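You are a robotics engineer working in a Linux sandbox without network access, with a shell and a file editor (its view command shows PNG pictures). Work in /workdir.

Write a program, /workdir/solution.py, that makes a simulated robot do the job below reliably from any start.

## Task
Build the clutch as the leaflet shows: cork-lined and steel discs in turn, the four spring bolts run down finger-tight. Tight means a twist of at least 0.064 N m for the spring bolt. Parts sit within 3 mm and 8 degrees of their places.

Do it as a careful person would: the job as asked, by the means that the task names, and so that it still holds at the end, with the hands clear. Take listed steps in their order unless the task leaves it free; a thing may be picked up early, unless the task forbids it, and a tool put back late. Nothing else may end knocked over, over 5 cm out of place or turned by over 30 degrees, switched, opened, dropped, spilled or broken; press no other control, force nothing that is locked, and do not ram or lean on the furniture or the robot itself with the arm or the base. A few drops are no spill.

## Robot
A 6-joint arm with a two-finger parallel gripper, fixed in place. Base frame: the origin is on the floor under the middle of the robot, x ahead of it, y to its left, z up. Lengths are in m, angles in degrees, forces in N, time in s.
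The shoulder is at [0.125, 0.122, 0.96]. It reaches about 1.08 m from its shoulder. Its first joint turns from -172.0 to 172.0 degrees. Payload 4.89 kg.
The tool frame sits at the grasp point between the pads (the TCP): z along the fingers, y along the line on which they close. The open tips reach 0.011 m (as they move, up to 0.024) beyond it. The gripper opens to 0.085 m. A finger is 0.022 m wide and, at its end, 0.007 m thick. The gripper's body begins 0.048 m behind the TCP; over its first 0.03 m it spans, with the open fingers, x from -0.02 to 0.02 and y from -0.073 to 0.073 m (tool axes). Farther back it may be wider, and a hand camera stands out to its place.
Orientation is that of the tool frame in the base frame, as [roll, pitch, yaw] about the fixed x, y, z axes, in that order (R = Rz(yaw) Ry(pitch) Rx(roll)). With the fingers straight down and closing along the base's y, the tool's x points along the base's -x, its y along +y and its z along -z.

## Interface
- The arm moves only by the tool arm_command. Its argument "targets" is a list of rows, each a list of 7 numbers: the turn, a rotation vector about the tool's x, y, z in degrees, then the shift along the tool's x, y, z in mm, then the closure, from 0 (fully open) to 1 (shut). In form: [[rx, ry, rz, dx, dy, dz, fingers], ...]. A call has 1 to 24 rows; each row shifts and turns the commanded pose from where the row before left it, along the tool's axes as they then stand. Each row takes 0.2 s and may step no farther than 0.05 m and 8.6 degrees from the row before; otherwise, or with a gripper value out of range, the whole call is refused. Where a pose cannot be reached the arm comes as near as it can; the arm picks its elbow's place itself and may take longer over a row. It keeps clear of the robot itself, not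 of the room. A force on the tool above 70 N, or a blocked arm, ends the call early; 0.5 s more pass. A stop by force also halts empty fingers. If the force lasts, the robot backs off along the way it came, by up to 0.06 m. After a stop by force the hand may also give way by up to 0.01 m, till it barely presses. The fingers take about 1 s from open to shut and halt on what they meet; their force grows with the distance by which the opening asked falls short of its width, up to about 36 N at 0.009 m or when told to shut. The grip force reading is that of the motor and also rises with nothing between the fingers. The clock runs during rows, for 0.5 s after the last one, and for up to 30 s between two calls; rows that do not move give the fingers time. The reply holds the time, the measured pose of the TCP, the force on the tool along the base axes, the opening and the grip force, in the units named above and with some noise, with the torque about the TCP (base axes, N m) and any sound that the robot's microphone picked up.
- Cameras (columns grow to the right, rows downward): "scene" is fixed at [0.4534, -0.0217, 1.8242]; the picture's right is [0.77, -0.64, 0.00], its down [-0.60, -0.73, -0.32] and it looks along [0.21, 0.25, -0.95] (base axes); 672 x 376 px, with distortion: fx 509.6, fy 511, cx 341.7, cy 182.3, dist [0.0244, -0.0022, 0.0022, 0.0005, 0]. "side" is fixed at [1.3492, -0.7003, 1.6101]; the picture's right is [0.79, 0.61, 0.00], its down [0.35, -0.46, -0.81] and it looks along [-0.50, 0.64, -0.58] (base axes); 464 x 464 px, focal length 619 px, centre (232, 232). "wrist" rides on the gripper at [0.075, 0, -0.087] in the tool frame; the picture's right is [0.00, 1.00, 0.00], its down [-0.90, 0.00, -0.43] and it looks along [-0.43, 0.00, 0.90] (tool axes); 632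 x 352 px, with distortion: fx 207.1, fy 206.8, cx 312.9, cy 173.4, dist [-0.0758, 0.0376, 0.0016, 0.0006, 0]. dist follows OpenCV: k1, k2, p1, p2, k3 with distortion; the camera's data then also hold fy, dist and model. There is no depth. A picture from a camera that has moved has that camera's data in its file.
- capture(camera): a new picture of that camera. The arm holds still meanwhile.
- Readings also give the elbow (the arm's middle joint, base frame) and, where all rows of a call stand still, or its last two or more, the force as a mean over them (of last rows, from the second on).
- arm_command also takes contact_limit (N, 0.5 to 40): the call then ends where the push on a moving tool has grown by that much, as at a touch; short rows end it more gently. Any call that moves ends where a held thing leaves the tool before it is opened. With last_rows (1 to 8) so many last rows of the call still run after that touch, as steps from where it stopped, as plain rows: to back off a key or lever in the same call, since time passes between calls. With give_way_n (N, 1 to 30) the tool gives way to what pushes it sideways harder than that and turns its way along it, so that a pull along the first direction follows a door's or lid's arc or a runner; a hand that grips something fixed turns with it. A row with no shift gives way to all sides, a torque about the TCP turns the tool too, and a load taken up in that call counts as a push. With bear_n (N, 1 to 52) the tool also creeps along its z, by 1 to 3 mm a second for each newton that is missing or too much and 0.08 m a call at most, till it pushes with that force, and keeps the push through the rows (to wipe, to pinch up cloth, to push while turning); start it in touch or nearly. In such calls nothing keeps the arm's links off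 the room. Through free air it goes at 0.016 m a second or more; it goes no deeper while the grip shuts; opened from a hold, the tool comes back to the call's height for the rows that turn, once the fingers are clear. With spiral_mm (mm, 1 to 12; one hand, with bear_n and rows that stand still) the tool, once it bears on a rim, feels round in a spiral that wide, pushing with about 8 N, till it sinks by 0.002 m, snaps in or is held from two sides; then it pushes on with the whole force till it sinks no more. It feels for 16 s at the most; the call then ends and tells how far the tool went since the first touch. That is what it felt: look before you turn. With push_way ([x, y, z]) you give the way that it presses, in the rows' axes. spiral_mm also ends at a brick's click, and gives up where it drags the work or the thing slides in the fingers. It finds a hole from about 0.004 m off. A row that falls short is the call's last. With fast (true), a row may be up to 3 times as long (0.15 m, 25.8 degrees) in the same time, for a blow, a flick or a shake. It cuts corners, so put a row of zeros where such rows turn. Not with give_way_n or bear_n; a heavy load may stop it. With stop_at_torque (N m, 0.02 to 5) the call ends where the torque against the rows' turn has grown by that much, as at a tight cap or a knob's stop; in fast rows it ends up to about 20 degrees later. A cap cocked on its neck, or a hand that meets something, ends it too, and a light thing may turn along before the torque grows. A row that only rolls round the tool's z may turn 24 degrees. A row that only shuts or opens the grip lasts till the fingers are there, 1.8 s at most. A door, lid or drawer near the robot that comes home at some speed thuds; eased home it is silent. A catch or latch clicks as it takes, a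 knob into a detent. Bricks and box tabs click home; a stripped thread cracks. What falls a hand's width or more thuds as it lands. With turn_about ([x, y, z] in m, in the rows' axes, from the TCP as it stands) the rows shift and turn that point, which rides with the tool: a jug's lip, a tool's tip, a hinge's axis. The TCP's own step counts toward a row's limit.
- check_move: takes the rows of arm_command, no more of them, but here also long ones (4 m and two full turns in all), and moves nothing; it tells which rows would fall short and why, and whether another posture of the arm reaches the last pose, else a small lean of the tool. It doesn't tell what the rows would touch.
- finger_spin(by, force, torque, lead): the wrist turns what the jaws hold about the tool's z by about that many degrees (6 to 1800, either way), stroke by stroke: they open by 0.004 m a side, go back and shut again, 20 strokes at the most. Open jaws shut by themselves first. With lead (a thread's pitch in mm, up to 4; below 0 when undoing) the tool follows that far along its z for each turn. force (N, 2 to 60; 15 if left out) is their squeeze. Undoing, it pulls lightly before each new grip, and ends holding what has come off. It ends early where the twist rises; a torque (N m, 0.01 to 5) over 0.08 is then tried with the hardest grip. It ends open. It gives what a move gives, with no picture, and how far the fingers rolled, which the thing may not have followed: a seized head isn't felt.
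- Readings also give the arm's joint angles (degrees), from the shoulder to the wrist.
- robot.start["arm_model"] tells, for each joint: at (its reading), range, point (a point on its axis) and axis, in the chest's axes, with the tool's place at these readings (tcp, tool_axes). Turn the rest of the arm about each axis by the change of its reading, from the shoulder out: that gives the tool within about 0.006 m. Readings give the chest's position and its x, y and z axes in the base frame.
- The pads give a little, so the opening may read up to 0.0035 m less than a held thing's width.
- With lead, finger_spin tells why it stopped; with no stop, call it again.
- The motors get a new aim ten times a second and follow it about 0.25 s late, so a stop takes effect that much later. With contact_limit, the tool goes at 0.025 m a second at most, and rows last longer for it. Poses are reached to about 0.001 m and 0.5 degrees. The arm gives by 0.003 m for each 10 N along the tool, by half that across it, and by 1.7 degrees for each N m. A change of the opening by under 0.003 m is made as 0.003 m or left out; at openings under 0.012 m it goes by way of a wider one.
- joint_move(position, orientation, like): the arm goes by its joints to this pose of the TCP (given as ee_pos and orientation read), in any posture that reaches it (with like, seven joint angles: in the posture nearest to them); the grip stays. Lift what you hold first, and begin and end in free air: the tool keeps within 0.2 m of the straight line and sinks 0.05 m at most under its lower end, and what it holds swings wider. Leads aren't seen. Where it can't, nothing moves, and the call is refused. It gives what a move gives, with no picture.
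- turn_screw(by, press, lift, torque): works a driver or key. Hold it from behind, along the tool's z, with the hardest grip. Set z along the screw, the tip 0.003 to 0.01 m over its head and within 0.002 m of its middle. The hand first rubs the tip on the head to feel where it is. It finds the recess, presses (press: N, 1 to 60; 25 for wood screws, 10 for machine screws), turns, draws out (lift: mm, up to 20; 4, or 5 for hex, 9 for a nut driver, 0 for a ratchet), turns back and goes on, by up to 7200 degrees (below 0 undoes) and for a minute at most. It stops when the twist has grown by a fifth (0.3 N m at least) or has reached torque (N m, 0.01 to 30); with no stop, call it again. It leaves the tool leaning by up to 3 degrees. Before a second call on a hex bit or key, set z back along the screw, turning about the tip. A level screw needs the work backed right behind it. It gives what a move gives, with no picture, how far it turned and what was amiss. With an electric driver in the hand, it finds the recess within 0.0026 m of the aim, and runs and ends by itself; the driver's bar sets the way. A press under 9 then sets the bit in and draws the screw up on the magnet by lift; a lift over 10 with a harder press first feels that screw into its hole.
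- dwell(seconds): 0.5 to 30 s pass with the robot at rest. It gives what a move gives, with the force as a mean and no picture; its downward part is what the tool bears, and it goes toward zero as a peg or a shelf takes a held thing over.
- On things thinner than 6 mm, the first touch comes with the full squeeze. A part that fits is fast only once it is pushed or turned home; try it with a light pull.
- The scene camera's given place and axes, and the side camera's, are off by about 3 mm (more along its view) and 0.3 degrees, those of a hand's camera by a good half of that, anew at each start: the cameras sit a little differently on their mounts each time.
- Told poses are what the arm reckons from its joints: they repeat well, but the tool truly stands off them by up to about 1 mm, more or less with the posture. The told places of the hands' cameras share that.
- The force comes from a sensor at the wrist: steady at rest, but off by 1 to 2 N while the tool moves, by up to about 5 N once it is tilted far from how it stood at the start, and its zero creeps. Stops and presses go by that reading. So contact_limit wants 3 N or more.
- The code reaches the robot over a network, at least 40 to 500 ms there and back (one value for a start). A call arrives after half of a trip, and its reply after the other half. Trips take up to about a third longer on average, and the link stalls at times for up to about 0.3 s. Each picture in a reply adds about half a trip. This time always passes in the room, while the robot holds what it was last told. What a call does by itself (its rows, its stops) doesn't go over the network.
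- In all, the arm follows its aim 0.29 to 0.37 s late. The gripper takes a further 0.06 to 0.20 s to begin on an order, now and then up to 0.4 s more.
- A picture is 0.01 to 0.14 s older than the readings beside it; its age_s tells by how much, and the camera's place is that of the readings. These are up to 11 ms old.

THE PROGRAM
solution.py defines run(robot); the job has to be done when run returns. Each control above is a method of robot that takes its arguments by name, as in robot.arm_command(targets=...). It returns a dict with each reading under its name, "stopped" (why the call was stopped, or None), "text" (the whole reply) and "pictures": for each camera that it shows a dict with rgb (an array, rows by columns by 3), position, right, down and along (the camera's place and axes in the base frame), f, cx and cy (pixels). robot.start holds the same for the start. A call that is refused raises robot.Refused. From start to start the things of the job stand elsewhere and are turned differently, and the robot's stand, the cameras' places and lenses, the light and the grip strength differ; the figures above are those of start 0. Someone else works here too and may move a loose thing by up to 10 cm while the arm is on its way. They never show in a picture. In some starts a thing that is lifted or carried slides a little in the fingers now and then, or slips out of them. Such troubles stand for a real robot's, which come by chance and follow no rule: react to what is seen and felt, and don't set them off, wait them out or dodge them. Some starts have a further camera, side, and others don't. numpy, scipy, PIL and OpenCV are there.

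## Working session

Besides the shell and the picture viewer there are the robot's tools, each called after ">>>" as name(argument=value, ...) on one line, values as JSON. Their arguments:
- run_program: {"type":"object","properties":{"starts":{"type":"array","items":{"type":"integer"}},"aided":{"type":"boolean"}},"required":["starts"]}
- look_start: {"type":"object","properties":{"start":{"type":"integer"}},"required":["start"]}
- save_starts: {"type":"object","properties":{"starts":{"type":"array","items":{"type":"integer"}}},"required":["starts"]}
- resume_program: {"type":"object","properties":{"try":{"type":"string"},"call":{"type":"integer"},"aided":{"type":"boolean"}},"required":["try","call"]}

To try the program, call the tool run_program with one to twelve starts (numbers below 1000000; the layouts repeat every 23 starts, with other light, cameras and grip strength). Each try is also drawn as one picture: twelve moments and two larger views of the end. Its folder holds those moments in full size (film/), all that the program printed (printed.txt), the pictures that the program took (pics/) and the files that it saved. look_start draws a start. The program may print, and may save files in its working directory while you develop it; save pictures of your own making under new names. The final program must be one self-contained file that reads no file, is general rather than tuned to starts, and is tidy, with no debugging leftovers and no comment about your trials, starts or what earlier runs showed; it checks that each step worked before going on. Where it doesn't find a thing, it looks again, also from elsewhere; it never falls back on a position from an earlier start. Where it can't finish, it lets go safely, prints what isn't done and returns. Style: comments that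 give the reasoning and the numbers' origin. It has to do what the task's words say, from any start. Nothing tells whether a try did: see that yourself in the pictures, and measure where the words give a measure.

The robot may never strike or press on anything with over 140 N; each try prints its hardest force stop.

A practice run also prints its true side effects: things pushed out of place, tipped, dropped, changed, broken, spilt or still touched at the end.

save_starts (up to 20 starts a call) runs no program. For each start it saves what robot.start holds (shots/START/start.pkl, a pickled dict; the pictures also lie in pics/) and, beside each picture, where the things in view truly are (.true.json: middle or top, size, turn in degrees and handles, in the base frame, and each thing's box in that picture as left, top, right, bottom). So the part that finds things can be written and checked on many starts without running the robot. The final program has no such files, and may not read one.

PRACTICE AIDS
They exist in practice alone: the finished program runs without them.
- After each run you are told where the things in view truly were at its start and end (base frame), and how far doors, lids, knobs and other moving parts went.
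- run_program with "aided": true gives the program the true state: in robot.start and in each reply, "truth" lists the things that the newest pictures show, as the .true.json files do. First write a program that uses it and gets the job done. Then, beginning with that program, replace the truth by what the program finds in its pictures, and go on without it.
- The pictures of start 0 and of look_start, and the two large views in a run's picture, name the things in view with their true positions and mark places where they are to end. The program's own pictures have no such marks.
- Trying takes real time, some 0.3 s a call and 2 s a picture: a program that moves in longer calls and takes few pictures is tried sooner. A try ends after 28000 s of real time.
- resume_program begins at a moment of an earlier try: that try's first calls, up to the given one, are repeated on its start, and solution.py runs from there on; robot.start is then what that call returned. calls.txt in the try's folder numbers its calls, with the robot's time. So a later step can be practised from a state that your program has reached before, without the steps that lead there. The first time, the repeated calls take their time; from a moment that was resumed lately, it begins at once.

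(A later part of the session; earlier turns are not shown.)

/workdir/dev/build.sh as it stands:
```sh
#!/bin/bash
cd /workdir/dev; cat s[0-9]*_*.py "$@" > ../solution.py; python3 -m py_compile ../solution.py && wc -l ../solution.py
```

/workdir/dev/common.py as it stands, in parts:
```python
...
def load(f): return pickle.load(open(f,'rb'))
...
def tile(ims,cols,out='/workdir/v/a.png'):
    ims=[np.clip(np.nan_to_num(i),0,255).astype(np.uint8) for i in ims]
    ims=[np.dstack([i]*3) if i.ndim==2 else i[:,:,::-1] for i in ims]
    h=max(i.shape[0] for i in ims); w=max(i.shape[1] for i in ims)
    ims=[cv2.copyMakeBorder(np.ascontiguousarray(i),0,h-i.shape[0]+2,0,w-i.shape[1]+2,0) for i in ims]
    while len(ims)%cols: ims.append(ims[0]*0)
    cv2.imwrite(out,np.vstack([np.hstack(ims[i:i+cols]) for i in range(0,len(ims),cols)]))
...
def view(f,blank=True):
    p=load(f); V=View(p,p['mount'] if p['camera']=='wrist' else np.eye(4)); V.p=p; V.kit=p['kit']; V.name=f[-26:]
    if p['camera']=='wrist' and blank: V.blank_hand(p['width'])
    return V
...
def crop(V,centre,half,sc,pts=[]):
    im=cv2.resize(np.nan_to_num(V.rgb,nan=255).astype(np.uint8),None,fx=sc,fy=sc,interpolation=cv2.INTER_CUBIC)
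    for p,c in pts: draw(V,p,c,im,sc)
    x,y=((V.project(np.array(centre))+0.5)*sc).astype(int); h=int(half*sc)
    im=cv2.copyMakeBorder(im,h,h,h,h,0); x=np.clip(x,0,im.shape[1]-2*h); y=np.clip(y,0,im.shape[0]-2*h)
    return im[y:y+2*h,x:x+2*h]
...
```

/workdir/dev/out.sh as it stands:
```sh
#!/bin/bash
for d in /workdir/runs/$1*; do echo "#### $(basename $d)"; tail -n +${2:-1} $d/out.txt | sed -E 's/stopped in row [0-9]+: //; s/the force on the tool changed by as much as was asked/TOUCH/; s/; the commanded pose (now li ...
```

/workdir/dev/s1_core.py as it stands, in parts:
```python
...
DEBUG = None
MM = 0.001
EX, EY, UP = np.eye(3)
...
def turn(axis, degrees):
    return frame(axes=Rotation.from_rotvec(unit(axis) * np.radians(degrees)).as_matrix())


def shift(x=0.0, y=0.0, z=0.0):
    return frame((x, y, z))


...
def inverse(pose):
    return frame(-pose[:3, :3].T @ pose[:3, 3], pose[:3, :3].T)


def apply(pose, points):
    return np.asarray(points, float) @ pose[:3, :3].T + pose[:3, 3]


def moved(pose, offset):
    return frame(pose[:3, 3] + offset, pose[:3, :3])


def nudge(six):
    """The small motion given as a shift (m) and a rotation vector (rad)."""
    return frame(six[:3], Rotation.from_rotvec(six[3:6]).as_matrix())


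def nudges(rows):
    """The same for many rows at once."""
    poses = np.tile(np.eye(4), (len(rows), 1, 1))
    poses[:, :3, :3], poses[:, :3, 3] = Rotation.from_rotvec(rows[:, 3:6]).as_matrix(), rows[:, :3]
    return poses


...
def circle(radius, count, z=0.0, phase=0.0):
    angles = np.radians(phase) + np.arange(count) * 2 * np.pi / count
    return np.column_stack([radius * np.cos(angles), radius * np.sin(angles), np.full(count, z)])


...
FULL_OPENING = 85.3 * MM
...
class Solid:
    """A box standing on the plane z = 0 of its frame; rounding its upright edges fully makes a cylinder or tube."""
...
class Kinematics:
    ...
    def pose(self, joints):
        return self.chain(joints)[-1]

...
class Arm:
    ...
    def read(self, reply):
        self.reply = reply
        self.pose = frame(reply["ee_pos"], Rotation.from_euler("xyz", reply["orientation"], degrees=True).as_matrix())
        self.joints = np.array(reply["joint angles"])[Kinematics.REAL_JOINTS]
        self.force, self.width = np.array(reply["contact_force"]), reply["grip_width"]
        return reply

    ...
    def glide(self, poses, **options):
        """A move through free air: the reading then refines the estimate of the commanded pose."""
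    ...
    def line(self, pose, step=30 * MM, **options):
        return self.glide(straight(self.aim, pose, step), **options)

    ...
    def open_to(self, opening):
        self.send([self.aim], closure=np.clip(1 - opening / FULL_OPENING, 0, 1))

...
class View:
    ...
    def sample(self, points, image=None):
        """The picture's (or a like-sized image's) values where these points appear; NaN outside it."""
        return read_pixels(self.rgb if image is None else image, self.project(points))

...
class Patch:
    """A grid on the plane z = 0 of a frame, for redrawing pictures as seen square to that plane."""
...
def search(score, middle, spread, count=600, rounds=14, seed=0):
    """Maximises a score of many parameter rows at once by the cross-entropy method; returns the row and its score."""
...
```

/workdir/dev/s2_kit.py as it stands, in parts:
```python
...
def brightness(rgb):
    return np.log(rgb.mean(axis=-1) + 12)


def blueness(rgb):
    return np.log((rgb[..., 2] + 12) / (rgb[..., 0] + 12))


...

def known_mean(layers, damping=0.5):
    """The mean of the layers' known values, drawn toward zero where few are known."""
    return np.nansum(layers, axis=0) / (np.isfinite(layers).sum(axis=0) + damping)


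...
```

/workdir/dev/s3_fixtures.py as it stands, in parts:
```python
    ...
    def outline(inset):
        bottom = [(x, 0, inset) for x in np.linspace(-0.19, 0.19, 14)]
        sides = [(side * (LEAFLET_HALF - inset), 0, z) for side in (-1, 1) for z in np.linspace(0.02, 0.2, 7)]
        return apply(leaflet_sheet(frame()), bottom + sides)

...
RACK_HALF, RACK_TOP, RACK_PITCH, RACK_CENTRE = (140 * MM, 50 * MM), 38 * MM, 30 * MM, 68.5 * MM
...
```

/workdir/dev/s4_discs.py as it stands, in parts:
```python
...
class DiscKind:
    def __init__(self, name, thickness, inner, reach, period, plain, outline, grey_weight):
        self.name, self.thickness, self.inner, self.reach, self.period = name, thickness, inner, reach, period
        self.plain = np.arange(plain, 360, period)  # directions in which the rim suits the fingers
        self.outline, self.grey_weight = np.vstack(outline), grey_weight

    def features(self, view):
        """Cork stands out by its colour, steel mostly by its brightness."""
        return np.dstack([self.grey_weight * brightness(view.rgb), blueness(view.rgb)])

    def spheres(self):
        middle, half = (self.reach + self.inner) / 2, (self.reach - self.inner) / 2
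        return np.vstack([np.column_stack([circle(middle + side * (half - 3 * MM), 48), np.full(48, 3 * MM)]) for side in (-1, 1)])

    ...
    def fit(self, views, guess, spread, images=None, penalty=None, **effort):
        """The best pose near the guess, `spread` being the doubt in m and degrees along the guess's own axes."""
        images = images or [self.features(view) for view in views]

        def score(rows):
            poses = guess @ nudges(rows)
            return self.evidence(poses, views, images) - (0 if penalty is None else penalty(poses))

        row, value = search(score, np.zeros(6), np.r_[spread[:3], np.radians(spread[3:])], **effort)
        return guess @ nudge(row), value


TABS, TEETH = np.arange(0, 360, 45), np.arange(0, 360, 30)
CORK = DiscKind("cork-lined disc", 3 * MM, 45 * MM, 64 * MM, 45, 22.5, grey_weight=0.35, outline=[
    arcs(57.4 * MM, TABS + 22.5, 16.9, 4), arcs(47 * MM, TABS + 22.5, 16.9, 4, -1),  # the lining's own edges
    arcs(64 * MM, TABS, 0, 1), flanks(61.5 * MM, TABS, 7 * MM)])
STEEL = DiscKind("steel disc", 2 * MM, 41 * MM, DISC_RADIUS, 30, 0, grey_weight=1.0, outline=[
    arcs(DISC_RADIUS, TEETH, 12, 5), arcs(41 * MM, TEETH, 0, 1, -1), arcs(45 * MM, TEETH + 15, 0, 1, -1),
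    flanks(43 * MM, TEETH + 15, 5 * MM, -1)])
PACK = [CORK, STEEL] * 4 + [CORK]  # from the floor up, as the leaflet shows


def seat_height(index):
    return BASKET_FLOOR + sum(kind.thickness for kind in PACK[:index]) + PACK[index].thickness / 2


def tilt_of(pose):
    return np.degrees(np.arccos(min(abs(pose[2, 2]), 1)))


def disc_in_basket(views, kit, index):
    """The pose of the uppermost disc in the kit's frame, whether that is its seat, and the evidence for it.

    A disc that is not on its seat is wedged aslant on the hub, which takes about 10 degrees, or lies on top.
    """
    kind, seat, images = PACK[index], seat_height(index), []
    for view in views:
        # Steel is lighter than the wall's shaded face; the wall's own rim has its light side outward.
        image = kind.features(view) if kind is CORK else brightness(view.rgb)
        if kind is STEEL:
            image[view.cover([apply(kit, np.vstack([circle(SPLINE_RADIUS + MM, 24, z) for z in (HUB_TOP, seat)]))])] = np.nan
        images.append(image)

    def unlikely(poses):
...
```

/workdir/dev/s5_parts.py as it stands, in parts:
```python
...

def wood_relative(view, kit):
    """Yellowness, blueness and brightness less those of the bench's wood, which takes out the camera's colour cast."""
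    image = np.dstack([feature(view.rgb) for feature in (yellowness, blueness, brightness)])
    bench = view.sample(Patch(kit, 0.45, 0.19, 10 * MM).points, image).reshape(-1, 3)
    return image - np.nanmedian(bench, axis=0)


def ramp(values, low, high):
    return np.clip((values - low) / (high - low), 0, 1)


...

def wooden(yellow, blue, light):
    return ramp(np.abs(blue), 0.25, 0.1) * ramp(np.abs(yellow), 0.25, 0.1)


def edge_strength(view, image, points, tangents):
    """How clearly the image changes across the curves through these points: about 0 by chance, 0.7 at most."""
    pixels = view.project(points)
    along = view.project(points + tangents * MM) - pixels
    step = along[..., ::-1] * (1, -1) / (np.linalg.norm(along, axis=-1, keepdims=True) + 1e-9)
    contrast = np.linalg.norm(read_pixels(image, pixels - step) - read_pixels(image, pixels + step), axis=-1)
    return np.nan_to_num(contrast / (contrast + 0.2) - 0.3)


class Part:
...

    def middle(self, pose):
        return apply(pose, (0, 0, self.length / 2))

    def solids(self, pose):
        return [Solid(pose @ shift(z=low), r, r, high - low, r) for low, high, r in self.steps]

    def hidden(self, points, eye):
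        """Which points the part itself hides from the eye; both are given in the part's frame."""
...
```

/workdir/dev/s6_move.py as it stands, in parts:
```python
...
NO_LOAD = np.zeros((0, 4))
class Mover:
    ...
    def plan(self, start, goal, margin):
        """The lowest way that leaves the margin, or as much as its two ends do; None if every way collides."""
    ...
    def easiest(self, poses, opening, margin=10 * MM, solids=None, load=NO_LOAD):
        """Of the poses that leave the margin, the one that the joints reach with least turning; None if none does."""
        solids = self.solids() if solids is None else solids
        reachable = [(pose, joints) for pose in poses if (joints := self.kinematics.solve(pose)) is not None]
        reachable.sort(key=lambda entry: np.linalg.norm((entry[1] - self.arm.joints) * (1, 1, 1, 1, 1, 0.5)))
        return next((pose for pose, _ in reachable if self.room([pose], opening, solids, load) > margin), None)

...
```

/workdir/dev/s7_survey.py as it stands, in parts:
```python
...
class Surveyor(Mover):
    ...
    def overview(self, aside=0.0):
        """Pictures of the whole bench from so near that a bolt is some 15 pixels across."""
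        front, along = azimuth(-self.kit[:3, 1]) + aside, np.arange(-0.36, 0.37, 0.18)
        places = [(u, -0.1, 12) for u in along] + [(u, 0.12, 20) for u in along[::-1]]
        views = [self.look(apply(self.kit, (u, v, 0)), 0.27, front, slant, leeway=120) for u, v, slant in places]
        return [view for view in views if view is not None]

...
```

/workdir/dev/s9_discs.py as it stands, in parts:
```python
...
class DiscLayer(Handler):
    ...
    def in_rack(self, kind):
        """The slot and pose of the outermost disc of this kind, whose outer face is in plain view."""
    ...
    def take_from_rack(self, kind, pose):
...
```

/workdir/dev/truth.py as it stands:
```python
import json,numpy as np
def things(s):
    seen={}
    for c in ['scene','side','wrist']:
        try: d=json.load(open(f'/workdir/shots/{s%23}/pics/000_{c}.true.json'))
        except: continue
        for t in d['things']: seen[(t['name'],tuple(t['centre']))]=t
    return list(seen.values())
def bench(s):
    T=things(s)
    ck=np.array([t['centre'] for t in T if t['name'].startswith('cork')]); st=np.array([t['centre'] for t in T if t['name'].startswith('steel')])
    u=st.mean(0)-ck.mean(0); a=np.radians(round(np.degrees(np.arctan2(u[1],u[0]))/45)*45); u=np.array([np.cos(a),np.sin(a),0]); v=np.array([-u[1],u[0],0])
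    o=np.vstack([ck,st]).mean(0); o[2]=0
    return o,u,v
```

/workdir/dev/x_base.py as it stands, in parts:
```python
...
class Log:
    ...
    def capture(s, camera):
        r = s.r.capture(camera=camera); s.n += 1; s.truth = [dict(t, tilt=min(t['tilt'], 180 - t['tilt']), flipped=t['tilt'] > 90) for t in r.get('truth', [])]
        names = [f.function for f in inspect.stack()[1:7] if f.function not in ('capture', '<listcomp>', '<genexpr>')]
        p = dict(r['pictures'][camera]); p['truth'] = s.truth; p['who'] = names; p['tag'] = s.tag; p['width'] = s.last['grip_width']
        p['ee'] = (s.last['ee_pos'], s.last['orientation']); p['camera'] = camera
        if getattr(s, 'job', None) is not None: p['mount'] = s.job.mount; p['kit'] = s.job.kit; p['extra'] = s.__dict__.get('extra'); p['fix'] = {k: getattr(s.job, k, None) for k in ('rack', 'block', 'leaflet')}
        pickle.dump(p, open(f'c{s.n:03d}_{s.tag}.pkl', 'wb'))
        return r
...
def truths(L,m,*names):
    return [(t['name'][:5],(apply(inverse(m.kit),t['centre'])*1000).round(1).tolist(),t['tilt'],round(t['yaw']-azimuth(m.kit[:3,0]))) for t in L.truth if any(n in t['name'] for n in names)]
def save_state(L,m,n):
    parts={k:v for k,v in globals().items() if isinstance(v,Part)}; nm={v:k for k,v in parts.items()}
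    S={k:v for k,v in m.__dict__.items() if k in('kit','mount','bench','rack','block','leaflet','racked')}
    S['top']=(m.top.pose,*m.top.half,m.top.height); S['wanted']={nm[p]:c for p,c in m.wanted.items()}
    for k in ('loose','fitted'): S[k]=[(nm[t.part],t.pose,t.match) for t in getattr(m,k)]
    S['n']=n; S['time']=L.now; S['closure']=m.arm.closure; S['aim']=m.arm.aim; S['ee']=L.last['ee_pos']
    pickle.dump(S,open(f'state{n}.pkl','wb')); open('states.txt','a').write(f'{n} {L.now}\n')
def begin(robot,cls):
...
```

>>> run_program(starts=[1,2,20,12], aided=true)

```text
start 1: the program ran to its end; ended at 252 s after 124 calls; force stops 0; side effects: none; picture: runs/023_start1/film.png
truly, at the start (base frame, m): cork-lined disc middle [0.428, 0.499, 0.819], turned 45.0 degrees; steel disc middle [0.534, 0.392, 0.818], turned 135.0 degrees; cork-lined disc middle [0.449, 0.477, 0.819], turned 45.0 degrees; steel disc middle [0.555, 0.371, 0.818], turned 135.0 degrees; cork-lined disc middle [0.47, 0.456, 0.819], turned 45.0 degrees; steel disc middle [0.576, 0.35, 0.818], turned 135.0 degrees; cork-lined disc middle [0.491, 0.435, 0.819], turned 45.0 degrees; steel disc middle [0.597, 0.329, 0.818], turned -45.0 degrees; cork-lined disc middle [0.513, 0.414, 0.819], turned 45.0 degrees; push piece middle [0.928, -0.133, 0.765], turned -14.0 degrees; release bearing middle [0.878, 0.191, 0.754], turned 70.0 degrees; pressure plate middle [0.928, 0.101, 0.76], turned -37.0 degrees; clutch spring middle [0.629, 0.11, 0.763], turned 142.0 degrees; clutch spring middle [1.067, 0.113, 0.763], turned -43.0 degrees; clutch spring middle [0.701, 0.1, 0.763], turned -44.0 degrees; clutch spring middle [0.748, -0.019, 0.763], turned 109.0 degrees
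truly, at the end (base frame, m):

start 2: the program ran to its end; ended at 238 s after 125 calls; force stops 0; side effects: none; picture: runs/023_start2/film.png
truly, at the start (base frame, m): cork-lined disc middle [0.817, -0.11, 0.819], turned -45.0 degrees; steel disc middle [0.711, -0.216, 0.818], turned 45.0 degrees; cork-lined disc middle [0.795, -0.131, 0.819], turned -45.0 degrees; steel disc middle [0.689, -0.237, 0.818], turned 45.0 degrees; cork-lined disc middle [0.774, -0.152, 0.819], turned -45.0 degrees; steel disc middle [0.668, -0.258, 0.818], turned 45.0 degrees; cork-lined disc middle [0.753, -0.173, 0.819], turned -45.0 degrees; steel disc middle [0.647, -0.279, 0.818], turned -135.0 degrees; cork-lined disc middle [0.732, -0.194, 0.819], turned -45.0 degrees; push piece middle [0.48, -0.745, 0.765], turned -115.0 degrees; release bearing middle [0.449, -0.311, 0.754], turned -101.0 degrees; pressure plate middle [0.394, -0.549, 0.76], turned 23.0 degrees; clutch spring middle [0.277, -0.459, 0.763], turned -169.0 degrees; clutch spring middle [0.381, -0.751, 0.763], turned -118.0 degrees; clutch spring middle [0.386, -0.347, 0.763], turned 95.0 degrees; clutch spring middle [0.142, -0.563, 0.763], turned -161.0 degrees
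truly, at the end (base frame, m): cork-lined disc middle [0.559, -0.395, 0.813], turned 90.0 degrees; steel disc middle [0.711, -0.216, 0.818], turned 45.0 degrees; cork-lined disc middle [0.795, -0.131, 0.819], turned -45.0 degrees; steel disc middle [0.689, -0.237, 0.818], turned 45.0 degrees; cork-lined disc middle [0.774, -0.152, 0.819], turned -45.0 degrees; steel disc middle [0.668, -0.258, 0.818], turned 45.0 degrees; cork-lined disc middle [0.753, -0.173, 0.819], turned -45.0 degrees; steel disc middle [0.647, -0.279, 0.818], turned -135.0 degrees; cork-lined disc middle [0.732, -0.194, 0.819], turned -45.0 degrees; push piece middle [0.48, -0.745, 0.765], turned -115.0 degrees; release bearing middle [0.449, -0.311, 0.754], turned -101.0 degrees; pressure plate middle [0.394, -0.549, 0.76], turned 23.0 degrees; clutch spring middle [0.277, -0.459, 0.763], turned -169.0 degrees; clutch spring middle [0.381, -0.751, 0.763], turned -118.0 degrees; clutch spring middle [0.386, -0.347, 0.763], turned 95.0 degrees; clutch spring middle [0.142, -0.563, 0.763], turned -161.0 degrees

start 20: the program ran to its end; ended at 340 s after 174 calls; force stops 0; side effects: none; picture: runs/023_start20/film.png
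truly, at the start (base frame, m): cork-lined disc middle [0.392, 0.675, 0.819], turned 45.0 degrees; steel disc middle [0.499, 0.569, 0.818], turned 135.0 degrees; cork-lined disc middle [0.414, 0.654, 0.819], turned 45.0 degrees; steel disc middle [0.52, 0.548, 0.818], turned 135.0 degrees; cork-lined disc middle [0.435, 0.633, 0.819], turned 45.0 degrees; steel disc middle [0.541, 0.527, 0.818], turned 135.0 degrees; cork-lined disc middle [0.456, 0.612, 0.819], turned 45.0 degrees; steel disc middle [0.562, 0.506, 0.818], turned -45.0 degrees; cork-lined disc middle [0.477, 0.59, 0.819], turned 45.0 degrees; push piece middle [0.804, 0.468, 0.765], turned -174.0 degrees; release bearing middle [0.833, 0.385, 0.754], turned -103.0 degrees; pressure plate middle [0.885, 0.233, 0.76], turned 77.0 degrees; clutch spring middle [0.619, 0.262, 0.763], turned 158.0 degrees; clutch spring middle [0.584, 0.289, 0.763], turned 87.0 degrees; clutch spring middle [0.876, -0.008, 0.763], turned -157.0 degrees; clutch spring middle [0.555, 0.381, 0.763], turned 170.0 degrees
truly, at the end (base frame, m):

start 12: the program ran to its end; ended at 304 s after 156 calls; force stops 0; side effects: none; picture: runs/023_start12/film.png
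truly, at the start (base frame, m): cork-lined disc middle [0.357, 0.428, 0.819], turned 45.0 degrees; steel disc middle [0.463, 0.322, 0.818], turned 135.0 degrees; cork-lined disc middle [0.378, 0.407, 0.819], turned 45.0 degrees; steel disc middle [0.484, 0.3, 0.818], turned 135.0 degrees; cork-lined disc middle [0.4, 0.385, 0.819], turned 45.0 degrees; steel disc middle [0.506, 0.279, 0.818], turned 135.0 degrees; cork-lined disc middle [0.421, 0.364, 0.819], turned 45.0 degrees; steel disc middle [0.527, 0.258, 0.818], turned -45.0 degrees; cork-lined disc middle [0.442, 0.343, 0.819], turned 45.0 degrees; push piece middle [0.73, 0.248, 0.765], turned 51.0 degrees; release bearing middle [0.553, 0.232, 0.754], turned 1.0 degrees; pressure plate middle [0.815, 0.07, 0.76], turned 67.0 degrees; clutch spring middle [0.538, 0.078, 0.763], turned -14.0 degrees; clutch spring middle [0.949, 0.06, 0.763], turned -111.0 degrees; clutch spring middle [0.7, 0.293, 0.763], turned -143.0 degrees; clutch spring middle [0.726, -0.097, 0.763], turned -160.0 degrees
truly, at the end (base frame, m):
```

```bash
cd /workdir; dev/out.sh 023 | grep -vE "^(pressure plate|release bear|spring|push piece)"
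```

```text
#### 023_start1
== 0 24
rack -4 0.18 [ 0.8 -0.5 2.3 0.2 -0.2 -0.9]
take None 0.0032 [ 0.6 0. -0.3 0.1 0.1 0.1]
 T above [-0.3 1.5 82.1] 15 90
dip 112 2.9 [ 2. -0.5 1.3]
see False [0.12 0.35 0.25] [-0.4 1.7 57.1] 18 -67
 T None [ 0.4 0.8 57.1] 19 89
press -67 46.5 [-2.1 -0.4 7.3]
 T pressed [ 1.1 0.1 36.1] 0 90
see True [0.3 0.23 0.23] [ 0.3 0.7 36. ] 0 -180
 T None [ 1.1 0.1 36.1] 0 90
== 1 32
rack 4 0.27 [ 0.1 0.1 0.8 -0.6 -0.4 -1.4]
take None 0.002 [ 0.4 -0.2 0.5 0.2 0.2 -0.3]
 T above [-0.3 0.1 82.1] 15 121
dip 120 0.5 [1.6 0.4 0.1]
see True [0.16 0.12 0.13] [-0.4 0.3 38.5] 0 -180
== 2 37
rack -3 0.18 [ 0.5 -0.1 -1. 0.1 -0.6 0.3]
take None 0.0032 [-0.2 0.1 0.5 0.1 -0.2 0. ]
dip 112 6.8 [ 1.2 -1.9 0.4]
see True [0.34 0.2 0.15] [ 0.4 -0.2 41. ] 0 -180
#### 023_start12
== 0 25
rack -4 0.2 [ 1. 0.8 -2.3 -0.1 -0.3 -0.2]
take None 0.0033 [-0.4 0.2 -0.2 -0.1 0.2 0. ]
 T above [-0.7 1.5 82.2] 15 89
dip 113 0.9 [-1.2 -2.2 -1.1]
see False [0.12 0.36 0.36] [-0.8 1.8 57. ] 19 -68
 T None [ 0. 2.2 57.2] 20 89
press -68 46.5 [-2.4 -0.7 7.3]
 T pressed [ 0. 0.8 36.2] 0 90
see True [0.32 0.23 0.23] [-0.2 0.8 36. ] 0 -180
 T None [ 0. 0.8 36.2] 0 90
== 1 33
rack 4 0.28 [-0.2 -0. 0.6 0.4 -0.5 -0.8]
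take None 0.002 [ 0. -0.4 -0.3 0. 0.2 0.1]
 T above [ 0. 0.8 82.2] 15 121
dip 120 0.9 [-2.5 -2.2 -1.2]
see False [0.02 0.2 0.16] [-0.8 -0.7 49.6] 10 -59
 T None [ 0.7 0.1 50.2] 12 120
press -59 46.7 [-0.8 0.1 0.5]
see True [0.18 0.15 0.12] [ 0.1 -0.3 38.5] 0 -180
== 2 41
rack -3 0.18 [ 0.6 -0. -0.6 0.1 -0.4 0. ]
take None 0.0033 [-0.3 0.5 -0.3 -0.2 -0.2 -0.1]
dip 113 1.0 [ 0. -2.6 0. ]
see False [0.13 0.37 0.36] [-0.4 0.5 56.5] 15 -72
press -72 49.1 [-1. 0. -0.1]
see True [0.37 0.19 0.14] [ 0.1 -0.4 41. ] 0 -180
#### 023_start2
== 0 25
rack -4 0.21 [-0.9 -2.6 -1.8 -0.4 -0.1 -0.4]
take None 0.0032 [-0.2 -0.1 0.3 0. -0. 0.1]
 T above [-5.8 -3.3 79.2] 15 225
dip -158 0.7 [ 0. -2.1 2.9]
see False [0.12 0.41 0.42] [-6.3 -2. 63.4] 1 -153
 T None [-6.5 -2.6 62.2] 0 225
press -153 65.0 [-0.6 0.3 1.7]
 T pressed [-5.8 -1.9 63.2] 0 225
see False [0.13 0.32 0.42] [-5.7 -1.7 63.6] 0 -161
 T None [-5.8 -1.9 62.2] 0 225
press -161 65.2 [-0.8 0.3 1.4]
 T pressed [-5.8 -1.9 63.2] 0 225
see False [0.12 0.34 0.42] [-5.6 -1.2 63.8] 0 -158
 T None [-5.8 -1.9 62.2] 0 225
press -158 65.2 [0.1 0.2 1. ]
 T pressed [-5.1 -1.2 63.2] 0 225
see False [0.12 0.37 0.42] [-5.7 -1. 63.8] 1 175
 T None [-5.1 -1.2 62.2] 0 225
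press 175 65.2 [-0.4 -0.5 1.5]
 T pressed [-5.1 -1.2 63.2] 0 225
see False [0.13 0.42 0.42] [-5.7 -1.2 63.6] 0 -67
 T None [-5.8 -1.9 62.2] 0 225
press -67 64.8 [-0.5 0.4 2.1]
 T pressed [-5.8 -0.5 62.2] 0 225
#### 023_start20
== 0 24
rack -4 0.13 [ 1.4 2.6 -1.7 -0.2 -0.2 -0.1]
take None 0.0031 [ 0.5 -0.5 0.3 -0.1 -0.1 -0.2]
 T above [-1.2 1.3 81.1] 15 134
dip 158 0.7 [ 1.2 0.1 -0.1]
see False [0.1 0.35 0.18] [-1.4 0.8 57.7] 20 -22
 T None [-1.2 1.3 56.1] 20 134
press -22 46.3 [ 0.6 -1.5 6.5]
 T pressed [-0.5 0.6 35.1] 0 135
see True [0.32 0.23 0.23] [ 0.3 0.6 36. ] 0 -180
 T None [-0.5 0.6 35.1] 0 135
== 1 32
rack 4 0.3 [ 0.4 -0.4 0.4 -0. -0.3 2.2]
take None 0.002 [-0.9 -0.2 0.3 0.2 0.1 -0.1]
 T above [-1.2 2.7 81.1] 15 147
dip 150 0.6 [ 0.1 1.3 -0.3]
see False [0.02 0.21 0.15] [-0.7 -0.3 50.9] 9 -39
press -39 50.7 [-1.4 -0.1 6.8]
 T pressed [ 0.2 1.3 49.1] 12 148
see False [-0.01 0.17 0.15] [-0.2 3.6 54.7] 14 -93
 T None [ 0.2 1.3 49.1] 11 148
press -93 47.1 [0.8 0.6 1.6]
 T pressed [-0.5 0.6 48.1] 10 148
see False [0.03 0.25 0.21] [-0.5 -0.1 48.7] 11 145
 T None [-0.5 0.6 48.1] 10 148
press 145 47.5 [-1.2 0. 0. ]
see True [0.12 0.12 0.14] [-0.5 0.5 38.5] 0 -180
== 2 46
rack -3 0.12 [ 2.4 -0.6 -5.1 -4.2 -6.2 -0.5]
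take None 0.0041 [ 0. 0.5 -1.1 -0.5 -0.1 -0.6]
dip 158 7.1 [1.5 0.4 0.3]
see False [0.1 0.35 0.33] [-1.4 0.9 62.4] 19 -24
press -24 49.0 [ 0.6 0.5 -0.6]
see True [0.36 0.19 0.14] [ 0.5 0. 41. ] 0 -180
```

```bash
cd /workdir/dev
cat > t_rack.py <<'E'
from common import *
ims=[]
for d in sorted(glob.glob('/workdir/runs/023*')):
  for i in (0,1,2):
    fs=[f for f in sorted(glob.glob(d+f'/c*_d{i}.pkl')) if 'in_rack' in load(f)['who']]
    if not fs: continue
    Vs=[view(f) for f in fs]; kind=PACK[i]; rack=Vs[0].p['fix']['rack']; slot=[-4,4,-3][i]
    T=[np.array(t['centre']) for V in Vs for t in V.p['truth'] if t['name']==kind.name]
    guess=rack@shift(slot*RACK_PITCH,0,RACK_CENTRE)@turn(EY,-90)@turn(UP,kind.plain[0])
    c=min(T,key=lambda t:np.linalg.norm(t-guess[:3,3]))
    R=[kind.fit(Vs,guess,(3*MM,3*MM,4*MM,2,2,6),count=n,rounds=r,seed=s) for n,r,s in((300,14,0),(300,14,1),(1200,20,2))]
    print(d[-8:],i,[(round(v,2),(apply(inverse(rack),P[:3,3])*1000-apply(inverse(rack),c)*1000).round(1).tolist()) for P,v in R], (apply(inverse(Vs[0].kit),c)*1000).round(1))
    P=R[-1][0]
    if i!=1 and len(ims)<6: ims+=[crop(V,P[:3,3],85,2.6,[(apply(P,np.c_[kind.outline[:,:2],0*kind.outline[:,0]]),(255,0,0))]) for V in Vs[:1]]
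tile(ims,3)
E
python3 t_rack.py
```

```text
3_start1 0 [(np.float32(0.18), [-0.5, -0.3, 0.3]), (np.float32(0.18), [-0.8, -0.6, 0.1]), (np.float32(0.18), [-0.5, -0.3, 0.3])] [-389.2  -18.9   69.1]
3_start1 1 [(np.float32(0.27), [-1.0, 0.5, 0.5]), (np.float32(0.27), [-1.0, 0.5, 0.5]), (np.float32(0.27), [-1.1, 0.5, 0.4])] [-149.5  -20.1   68.1]Traceback (most recent call last):
  File "/workdir/dev/t_rack.py", line 10, in <module>
    c=min(T,key=lambda t:np.linalg.norm(t-guess[:3,3]))
ValueError: min() iterable argument is empty
```

View /workdir/v/a.png

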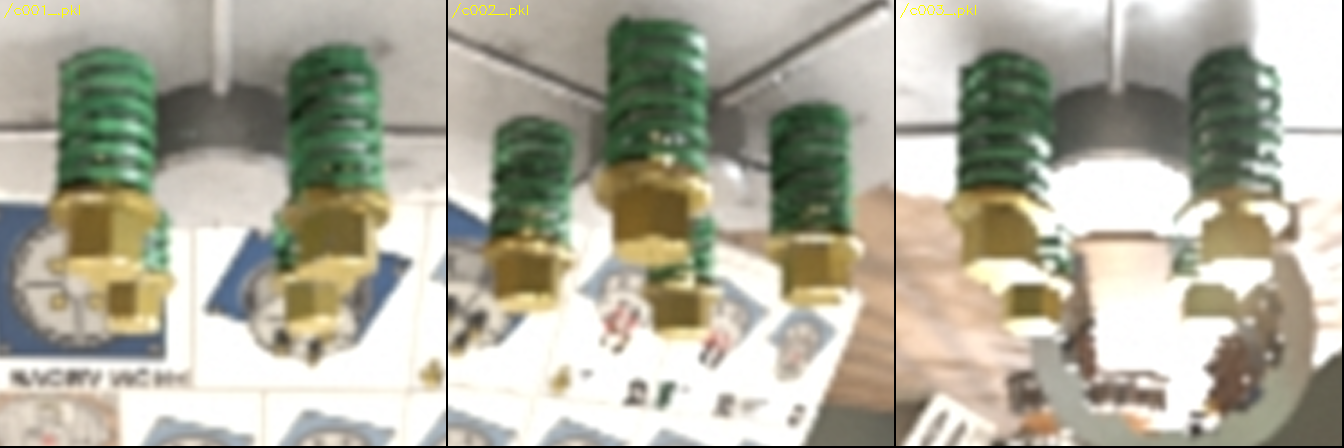

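```bash
cd /workdir/dev; sed -i "s/c=min(T,key=lambda t:np.linalg.norm(t-guess\[:3,3\]))/c=min(T or [guess[:3,3]],key=lambda t:np.linalg.norm(t-guess[:3,3]))/; s/round(v,2),/round(float(v),2),/" t_rack.py; python3 t_rack.py
```

```text
3_start1 0 [(0.18, [-0.5, -0.3, 0.3]), (0.18, [-0.8, -0.6, 0.1]), (0.18, [-0.5, -0.3, 0.3])] [-389.2  -18.9   69.1]
3_start1 1 [(0.27, [-1.0, 0.5, 0.5]), (0.27, [-1.0, 0.5, 0.5]), (0.27, [-1.1, 0.5, 0.4])] [-149.5  -20.1   68.1]
3_start1 2 [(0.18, [1.0, 0.1, 0.5]), (0.18, [0.9, 0.1, 0.5]), (0.18, [0.9, 0.1, 0.6])] [-360.6  -19.1   68.5]
_start12 0 [(0.2, [-0.3, -0.3, -0.1]), (0.2, [-0.3, -0.4, -0.1]), (0.2, [-0.3, -0.4, -0.1])] [-389.6  -18.9   69.2]
_start12 1 [(0.28, [-1.3, -0.3, 0.1]), (0.28, [-1.3, -0.3, 0.0]), (0.28, [-1.4, -0.4, -0.1])] [-149.2  -19.4   68.2]
_start12 2 [(0.18, [0.6, 0.2, 0.6]), (0.18, [0.5, 0.1, 0.6]), (0.18, [0.6, 0.1, 0.6])] [-360.5  -19.3   68.5]
3_start2 0 [(0.21, [0.5, -0.5, 0.5]), (0.21, [0.6, -0.5, 0.4]), (0.21, [0.5, -0.5, 0.5])] [-389.6  -21.7   68.2]
_start20 0 [(0.13, [0.5, 0.1, 0.6]), (0.13, [0.6, 0.1, 0.5]), (0.13, [0.6, 0.1, 0.6])] [-390.   -21.8   68.1]
_start20 1 [(0.3, [0.5, -1.0, 1.8]), (0.3, [0.5, -1.0, 1.8]), (0.3, [0.5, -1.0, 1.8])] [-150.3  -19.9   67.1]
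_start20 2 [(0.12, [5.1, 0.3, 2.4]), (0.12, [0.4, 0.5, 0.5]), (0.13, [7.2, 2.5, -0.2])] [-359.8  -22.    68.5]
```

View /workdir/v/a.png

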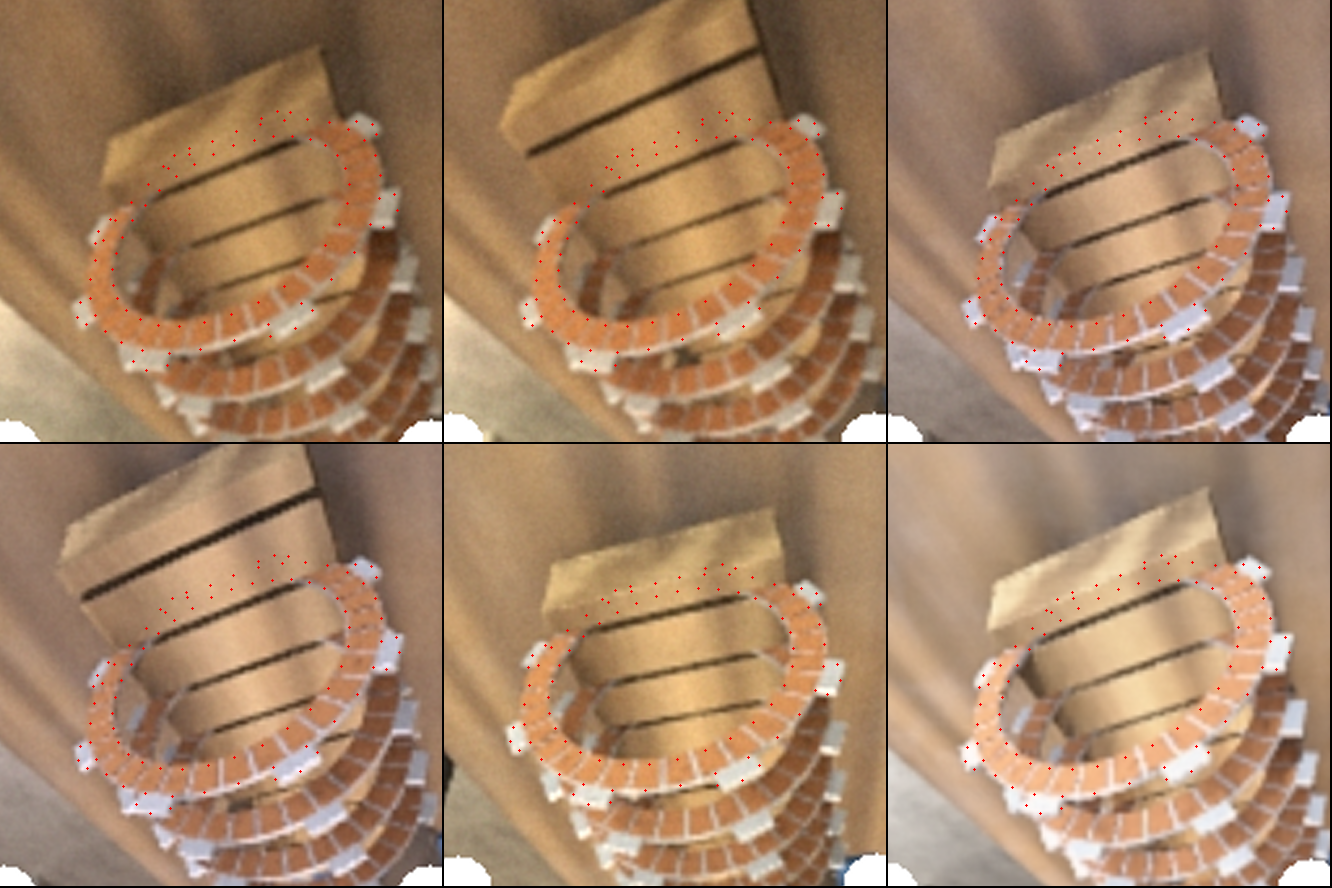

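```bash
cd /workdir/dev; cat > t_col2.py <<'E'
from common import *
for d in sorted(glob.glob('/workdir/runs/023*')):
    fs=[f for f in sorted(glob.glob(d+f'/c*.pkl')) if 'overview' in load(f)['who']]
    Vs=[view(f) for f in fs]; kit=Vs[0].kit
    for nm,u,z in (('cork',-.3895,.069),('steel',-.1495,.068)):
        pts=apply(kit,[(u,-.02+.052*np.sin(a),z+.052*np.cos(a)) for a in np.radians(np.arange(-80,81,5))])
        A=np.array([V.sample(pts,wood_relative(V,kit)) for V in Vs]); print(d[-7:],nm,[np.nanmedian(a,axis=0).round(2).tolist() for a in A if np.isfinite(a).mean()>.7][:4])
    W=np.vstack([V.sample(Patch(kit,.45,.15,.01).points,wood_relative(V,kit)).reshape(-1,3) for V in Vs]); print('  wood',np.nanpercentile(W,[10,25,75,90],axis=0).round(2).T.tolist())
E
python3 t_col2.py
```

```text
_start1 cork [[-0.05000000074505806, -0.009999999776482582, -0.15000000596046448], [-0.05999999865889549, -0.38999998569488525, -0.47999998927116394]]
_start1 steel [[-0.0, 0.10999999940395355, -0.019999999552965164], [-0.019999999552965164, 0.15000000596046448, 0.05999999865889549]]
  wood [[-0.05, -0.02, 0.02, 0.06], [-0.1, -0.05, 0.2, 0.34], [-0.29, -0.13, 0.11, 0.28]]
start12 cork [[-0.07999999821186066, -0.12999999523162842, -0.25999999046325684], [-0.07000000029802322, -0.4000000059604645, -0.550000011920929]]
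start12 steel [[-0.019999999552965164, 0.11999999731779099, -0.03999999910593033], [-0.029999999329447746, 0.18000000715255737, 0.07999999821186066]]
  wood [[-0.04, -0.02, 0.02, 0.05], [-0.1, -0.05, 0.2, 0.35], [-0.29, -0.13, 0.1, 0.25]]
_start2 cork [[-0.05999999865889549, 0.12999999523162842, 0.05000000074505806], [-0.07000000029802322, -0.41999998688697815, -0.49000000953674316]]
_start2 steel [[-0.019999999552965164, 0.09000000357627869, -0.029999999329447746], [-0.019999999552965164, 0.1599999964237213, 0.019999999552965164]]
  wood [[-0.05, -0.02, 0.02, 0.05], [-0.11, -0.07, 0.18, 0.36], [-0.29, -0.13, 0.09, 0.26]]
start20 cork [[-0.07000000029802322, 0.10000000149011612, 0.0], [-0.09000000357627869, -0.3499999940395355, -0.6399999856948853]]
start20 steel [[-0.029999999329447746, 0.17000000178813934, 0.03999999910593033]]
  wood [[-0.04, -0.02, 0.02, 0.05], [-0.17, -0.1, 0.17, 0.31], [-0.36, -0.18, 0.13, 0.3]]
```

```bash
cd /workdir/dev; python3 - <<'E'
s5=open('s5_parts.py').read()
i=s5.index("def wood_relative"); j=s5.index("def edge_strength")
colours=s5[i:j]
colours=colours.replace("def wooden(","def tan(yellow, blue, light):\n    return ramp(blue, -0.1, -0.3) * ramp(yellow, 0.06, -0.02)\n\n\ndef wooden(")
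open('s5_parts.py','w').write(s5[:i]+s5[j:])
s2=open('s2_kit.py').read()
s2=s2.replace("def known_mean(",colours+"def known_mean(")
open('s2_kit.py','w').write(s2)

s=open('s4_discs.py').read()
s=s.replace("period, plain, outline, grey_weight):\n        self.name, self.thickness,","colour, period, plain, outline, weights):\n        self.colour, self.weights = colour, np.float32(weights)\n        self.name, self.thickness,")
s=s.replace("self.outline, self.grey_weight = np.vstack(outline), grey_weight","self.outline = np.vstack(outline)")
s=s.replace("return np.dstack([self.grey_weight * brightness(view.rgb), blueness(view.rgb)])","return np.dstack([feature(view.rgb) for feature in (yellowness, blueness, brightness)]) * self.weights")
s=s.replace("64 * MM, 45, 22.5, grey_weight=0.35","64 * MM, tan, 45, 22.5, weights=(1, 1, 0.35)").replace("DISC_RADIUS, 30, 0, grey_weight=1.0","DISC_RADIUS, grey, 30, 0, weights=(0, 1, 1)")
s=s.replace("    def spheres(self):","""    def middle(self, pose):
        return pose[:3, 3]

    def solids(self, pose):
        return [Solid(pose @ shift(z=-self.thickness / 2), self.reach, self.reach, self.thickness, self.reach, self.inner)]

    def spheres(self):""")
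s=s.replace("""        return guess @ nudge(row), value

""","""        return guess @ nudge(row), value

    def candidates(self, views, kit, count=6):
        \"\"\"Rough poses, anywhere and at any slant, at which the pictures agree on a ring of this colour.\"\"\"
        cell, low = 4 * MM, np.array([-0.6, -0.28, 0.0])
        cells = np.moveaxis(np.indices((290, 140, 34), np.float32), 0, -1)
        points = apply(kit, low + cell * cells).astype(np.float32)
        colours = [self.colour(*np.moveaxis(wood_relative(view, kit), -1, 0)) for view in views]
        volume = known_mean([view.sample(points, colour) for view, colour in zip(views, colours)])
        random = np.random.default_rng(0)
        weight = np.maximum(volume.ravel() - 0.3, 1e-6).astype(float) ** 2
        on_ring = low + cell * cells.reshape(-1, 3)[random.choice(weight.size, 80000, p=weight / weight.sum())]
        axes = Rotation.from_quat(random.normal(size=(len(on_ring), 4))).as_matrix()
        axes[::4] = Rotation.from_rotvec(np.outer(random.uniform(0, 2 * np.pi, len(axes[::4])), UP)).as_matrix()  # lying flat
        poses = np.tile(np.eye(4), (len(axes), 1, 1))
        poses[:, :3, :3], poses[:, :3, 3] = axes, on_ring - 52 * MM * axes[:, :, 0]

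        def score(poses):
            ring, inside, outside = (ndimage.map_coordinates(
                volume, np.moveaxis(poses[:, None, :3, 3] + circle(radius, 24) @ poses[:, :3, :3].transpose(0, 2, 1) - low, -1, 0) / cell
                + np.array([0, 0, 0.01])[:, None, None], order=1) for radius in (52 * MM, 34 * MM, 70 * MM))
            return (ring - np.maximum(inside, outside)).mean(axis=1)

        scores, found = score(poses), []
        for _ in range(count):
            guess = poses[np.argmax(scores)]
            spread = np.array([4 * MM, 4 * MM, 4 * MM, 0.1, 0.1, 0])
            row, value = search(lambda rows: score(guess @ nudges(rows)), np.zeros(6), spread, count=120, rounds=8)
            found.append((kit @ guess @ nudge(row), value))
            alike = np.abs(poses[:, :3, 2] @ guess[:3, 2]) > 0.9
            scores[alike & (np.linalg.norm((poses - guess)[:, :3, 3], axis=1) < 25 * MM)] = -1
        return found

""")
open('s4_discs.py','w').write(s)
E
cat > x_drop.py <<'E'

def run(robot):
    global DEBUG
    out=open('out.txt','w',buffering=1); DEBUG=lambda *a: print(*a,file=out)
    L,m,a,first=begin(robot,DiscLayer); kit=m.kit
    rnd=np.random.default_rng(int(abs(kit[0,3])*1e5))
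    for i in range(2):
        kind=[CORK,STEEL][(i+int(kit[1,3]*1e4))%2]; L.tag=f'd{i}'
        P=m.in_rack(kind); m.take_from_rack(kind,P); hold=m.held.pose
        discs=[kit@turn(UP,angle)@shift(0,0,.104)@turn(EY,15)@turn(EX,flip) for angle in kind.plain for flip in (0,180)]
        goal=m.easiest([d@inverse(hold) for d in discs],.013,.01,m.solids(but=m.basket))
        way=m.plan(a.aim,goal,.015); k=int(len(way)*rnd.uniform(.15,1.05))
        a.glide(way[:k]); DEBUG(kind.name,'drop at',k,len(way),(apply(inverse(kit),(a.pose@hold)[:3,3])*1000).round(),round(tilt_of(a.pose@hold)))
        a.open_to(.013); m.held,m.load,a.holding=None,NO_LOAD,False; L.dwell(seconds=2); a.line(moved(a.aim@shift(z=-.03),.05*UP))
        a.open_to(FULL_OPENING); save_state(L,m,i); L.tag=f'o{i}'; m.overview(); m.capture('scene')
        DEBUG(truths(L,m,kind.name))
        if i==0: break
E
./build.sh x_base.py x_drop.py
```

```text
1613 ../solution.py
```

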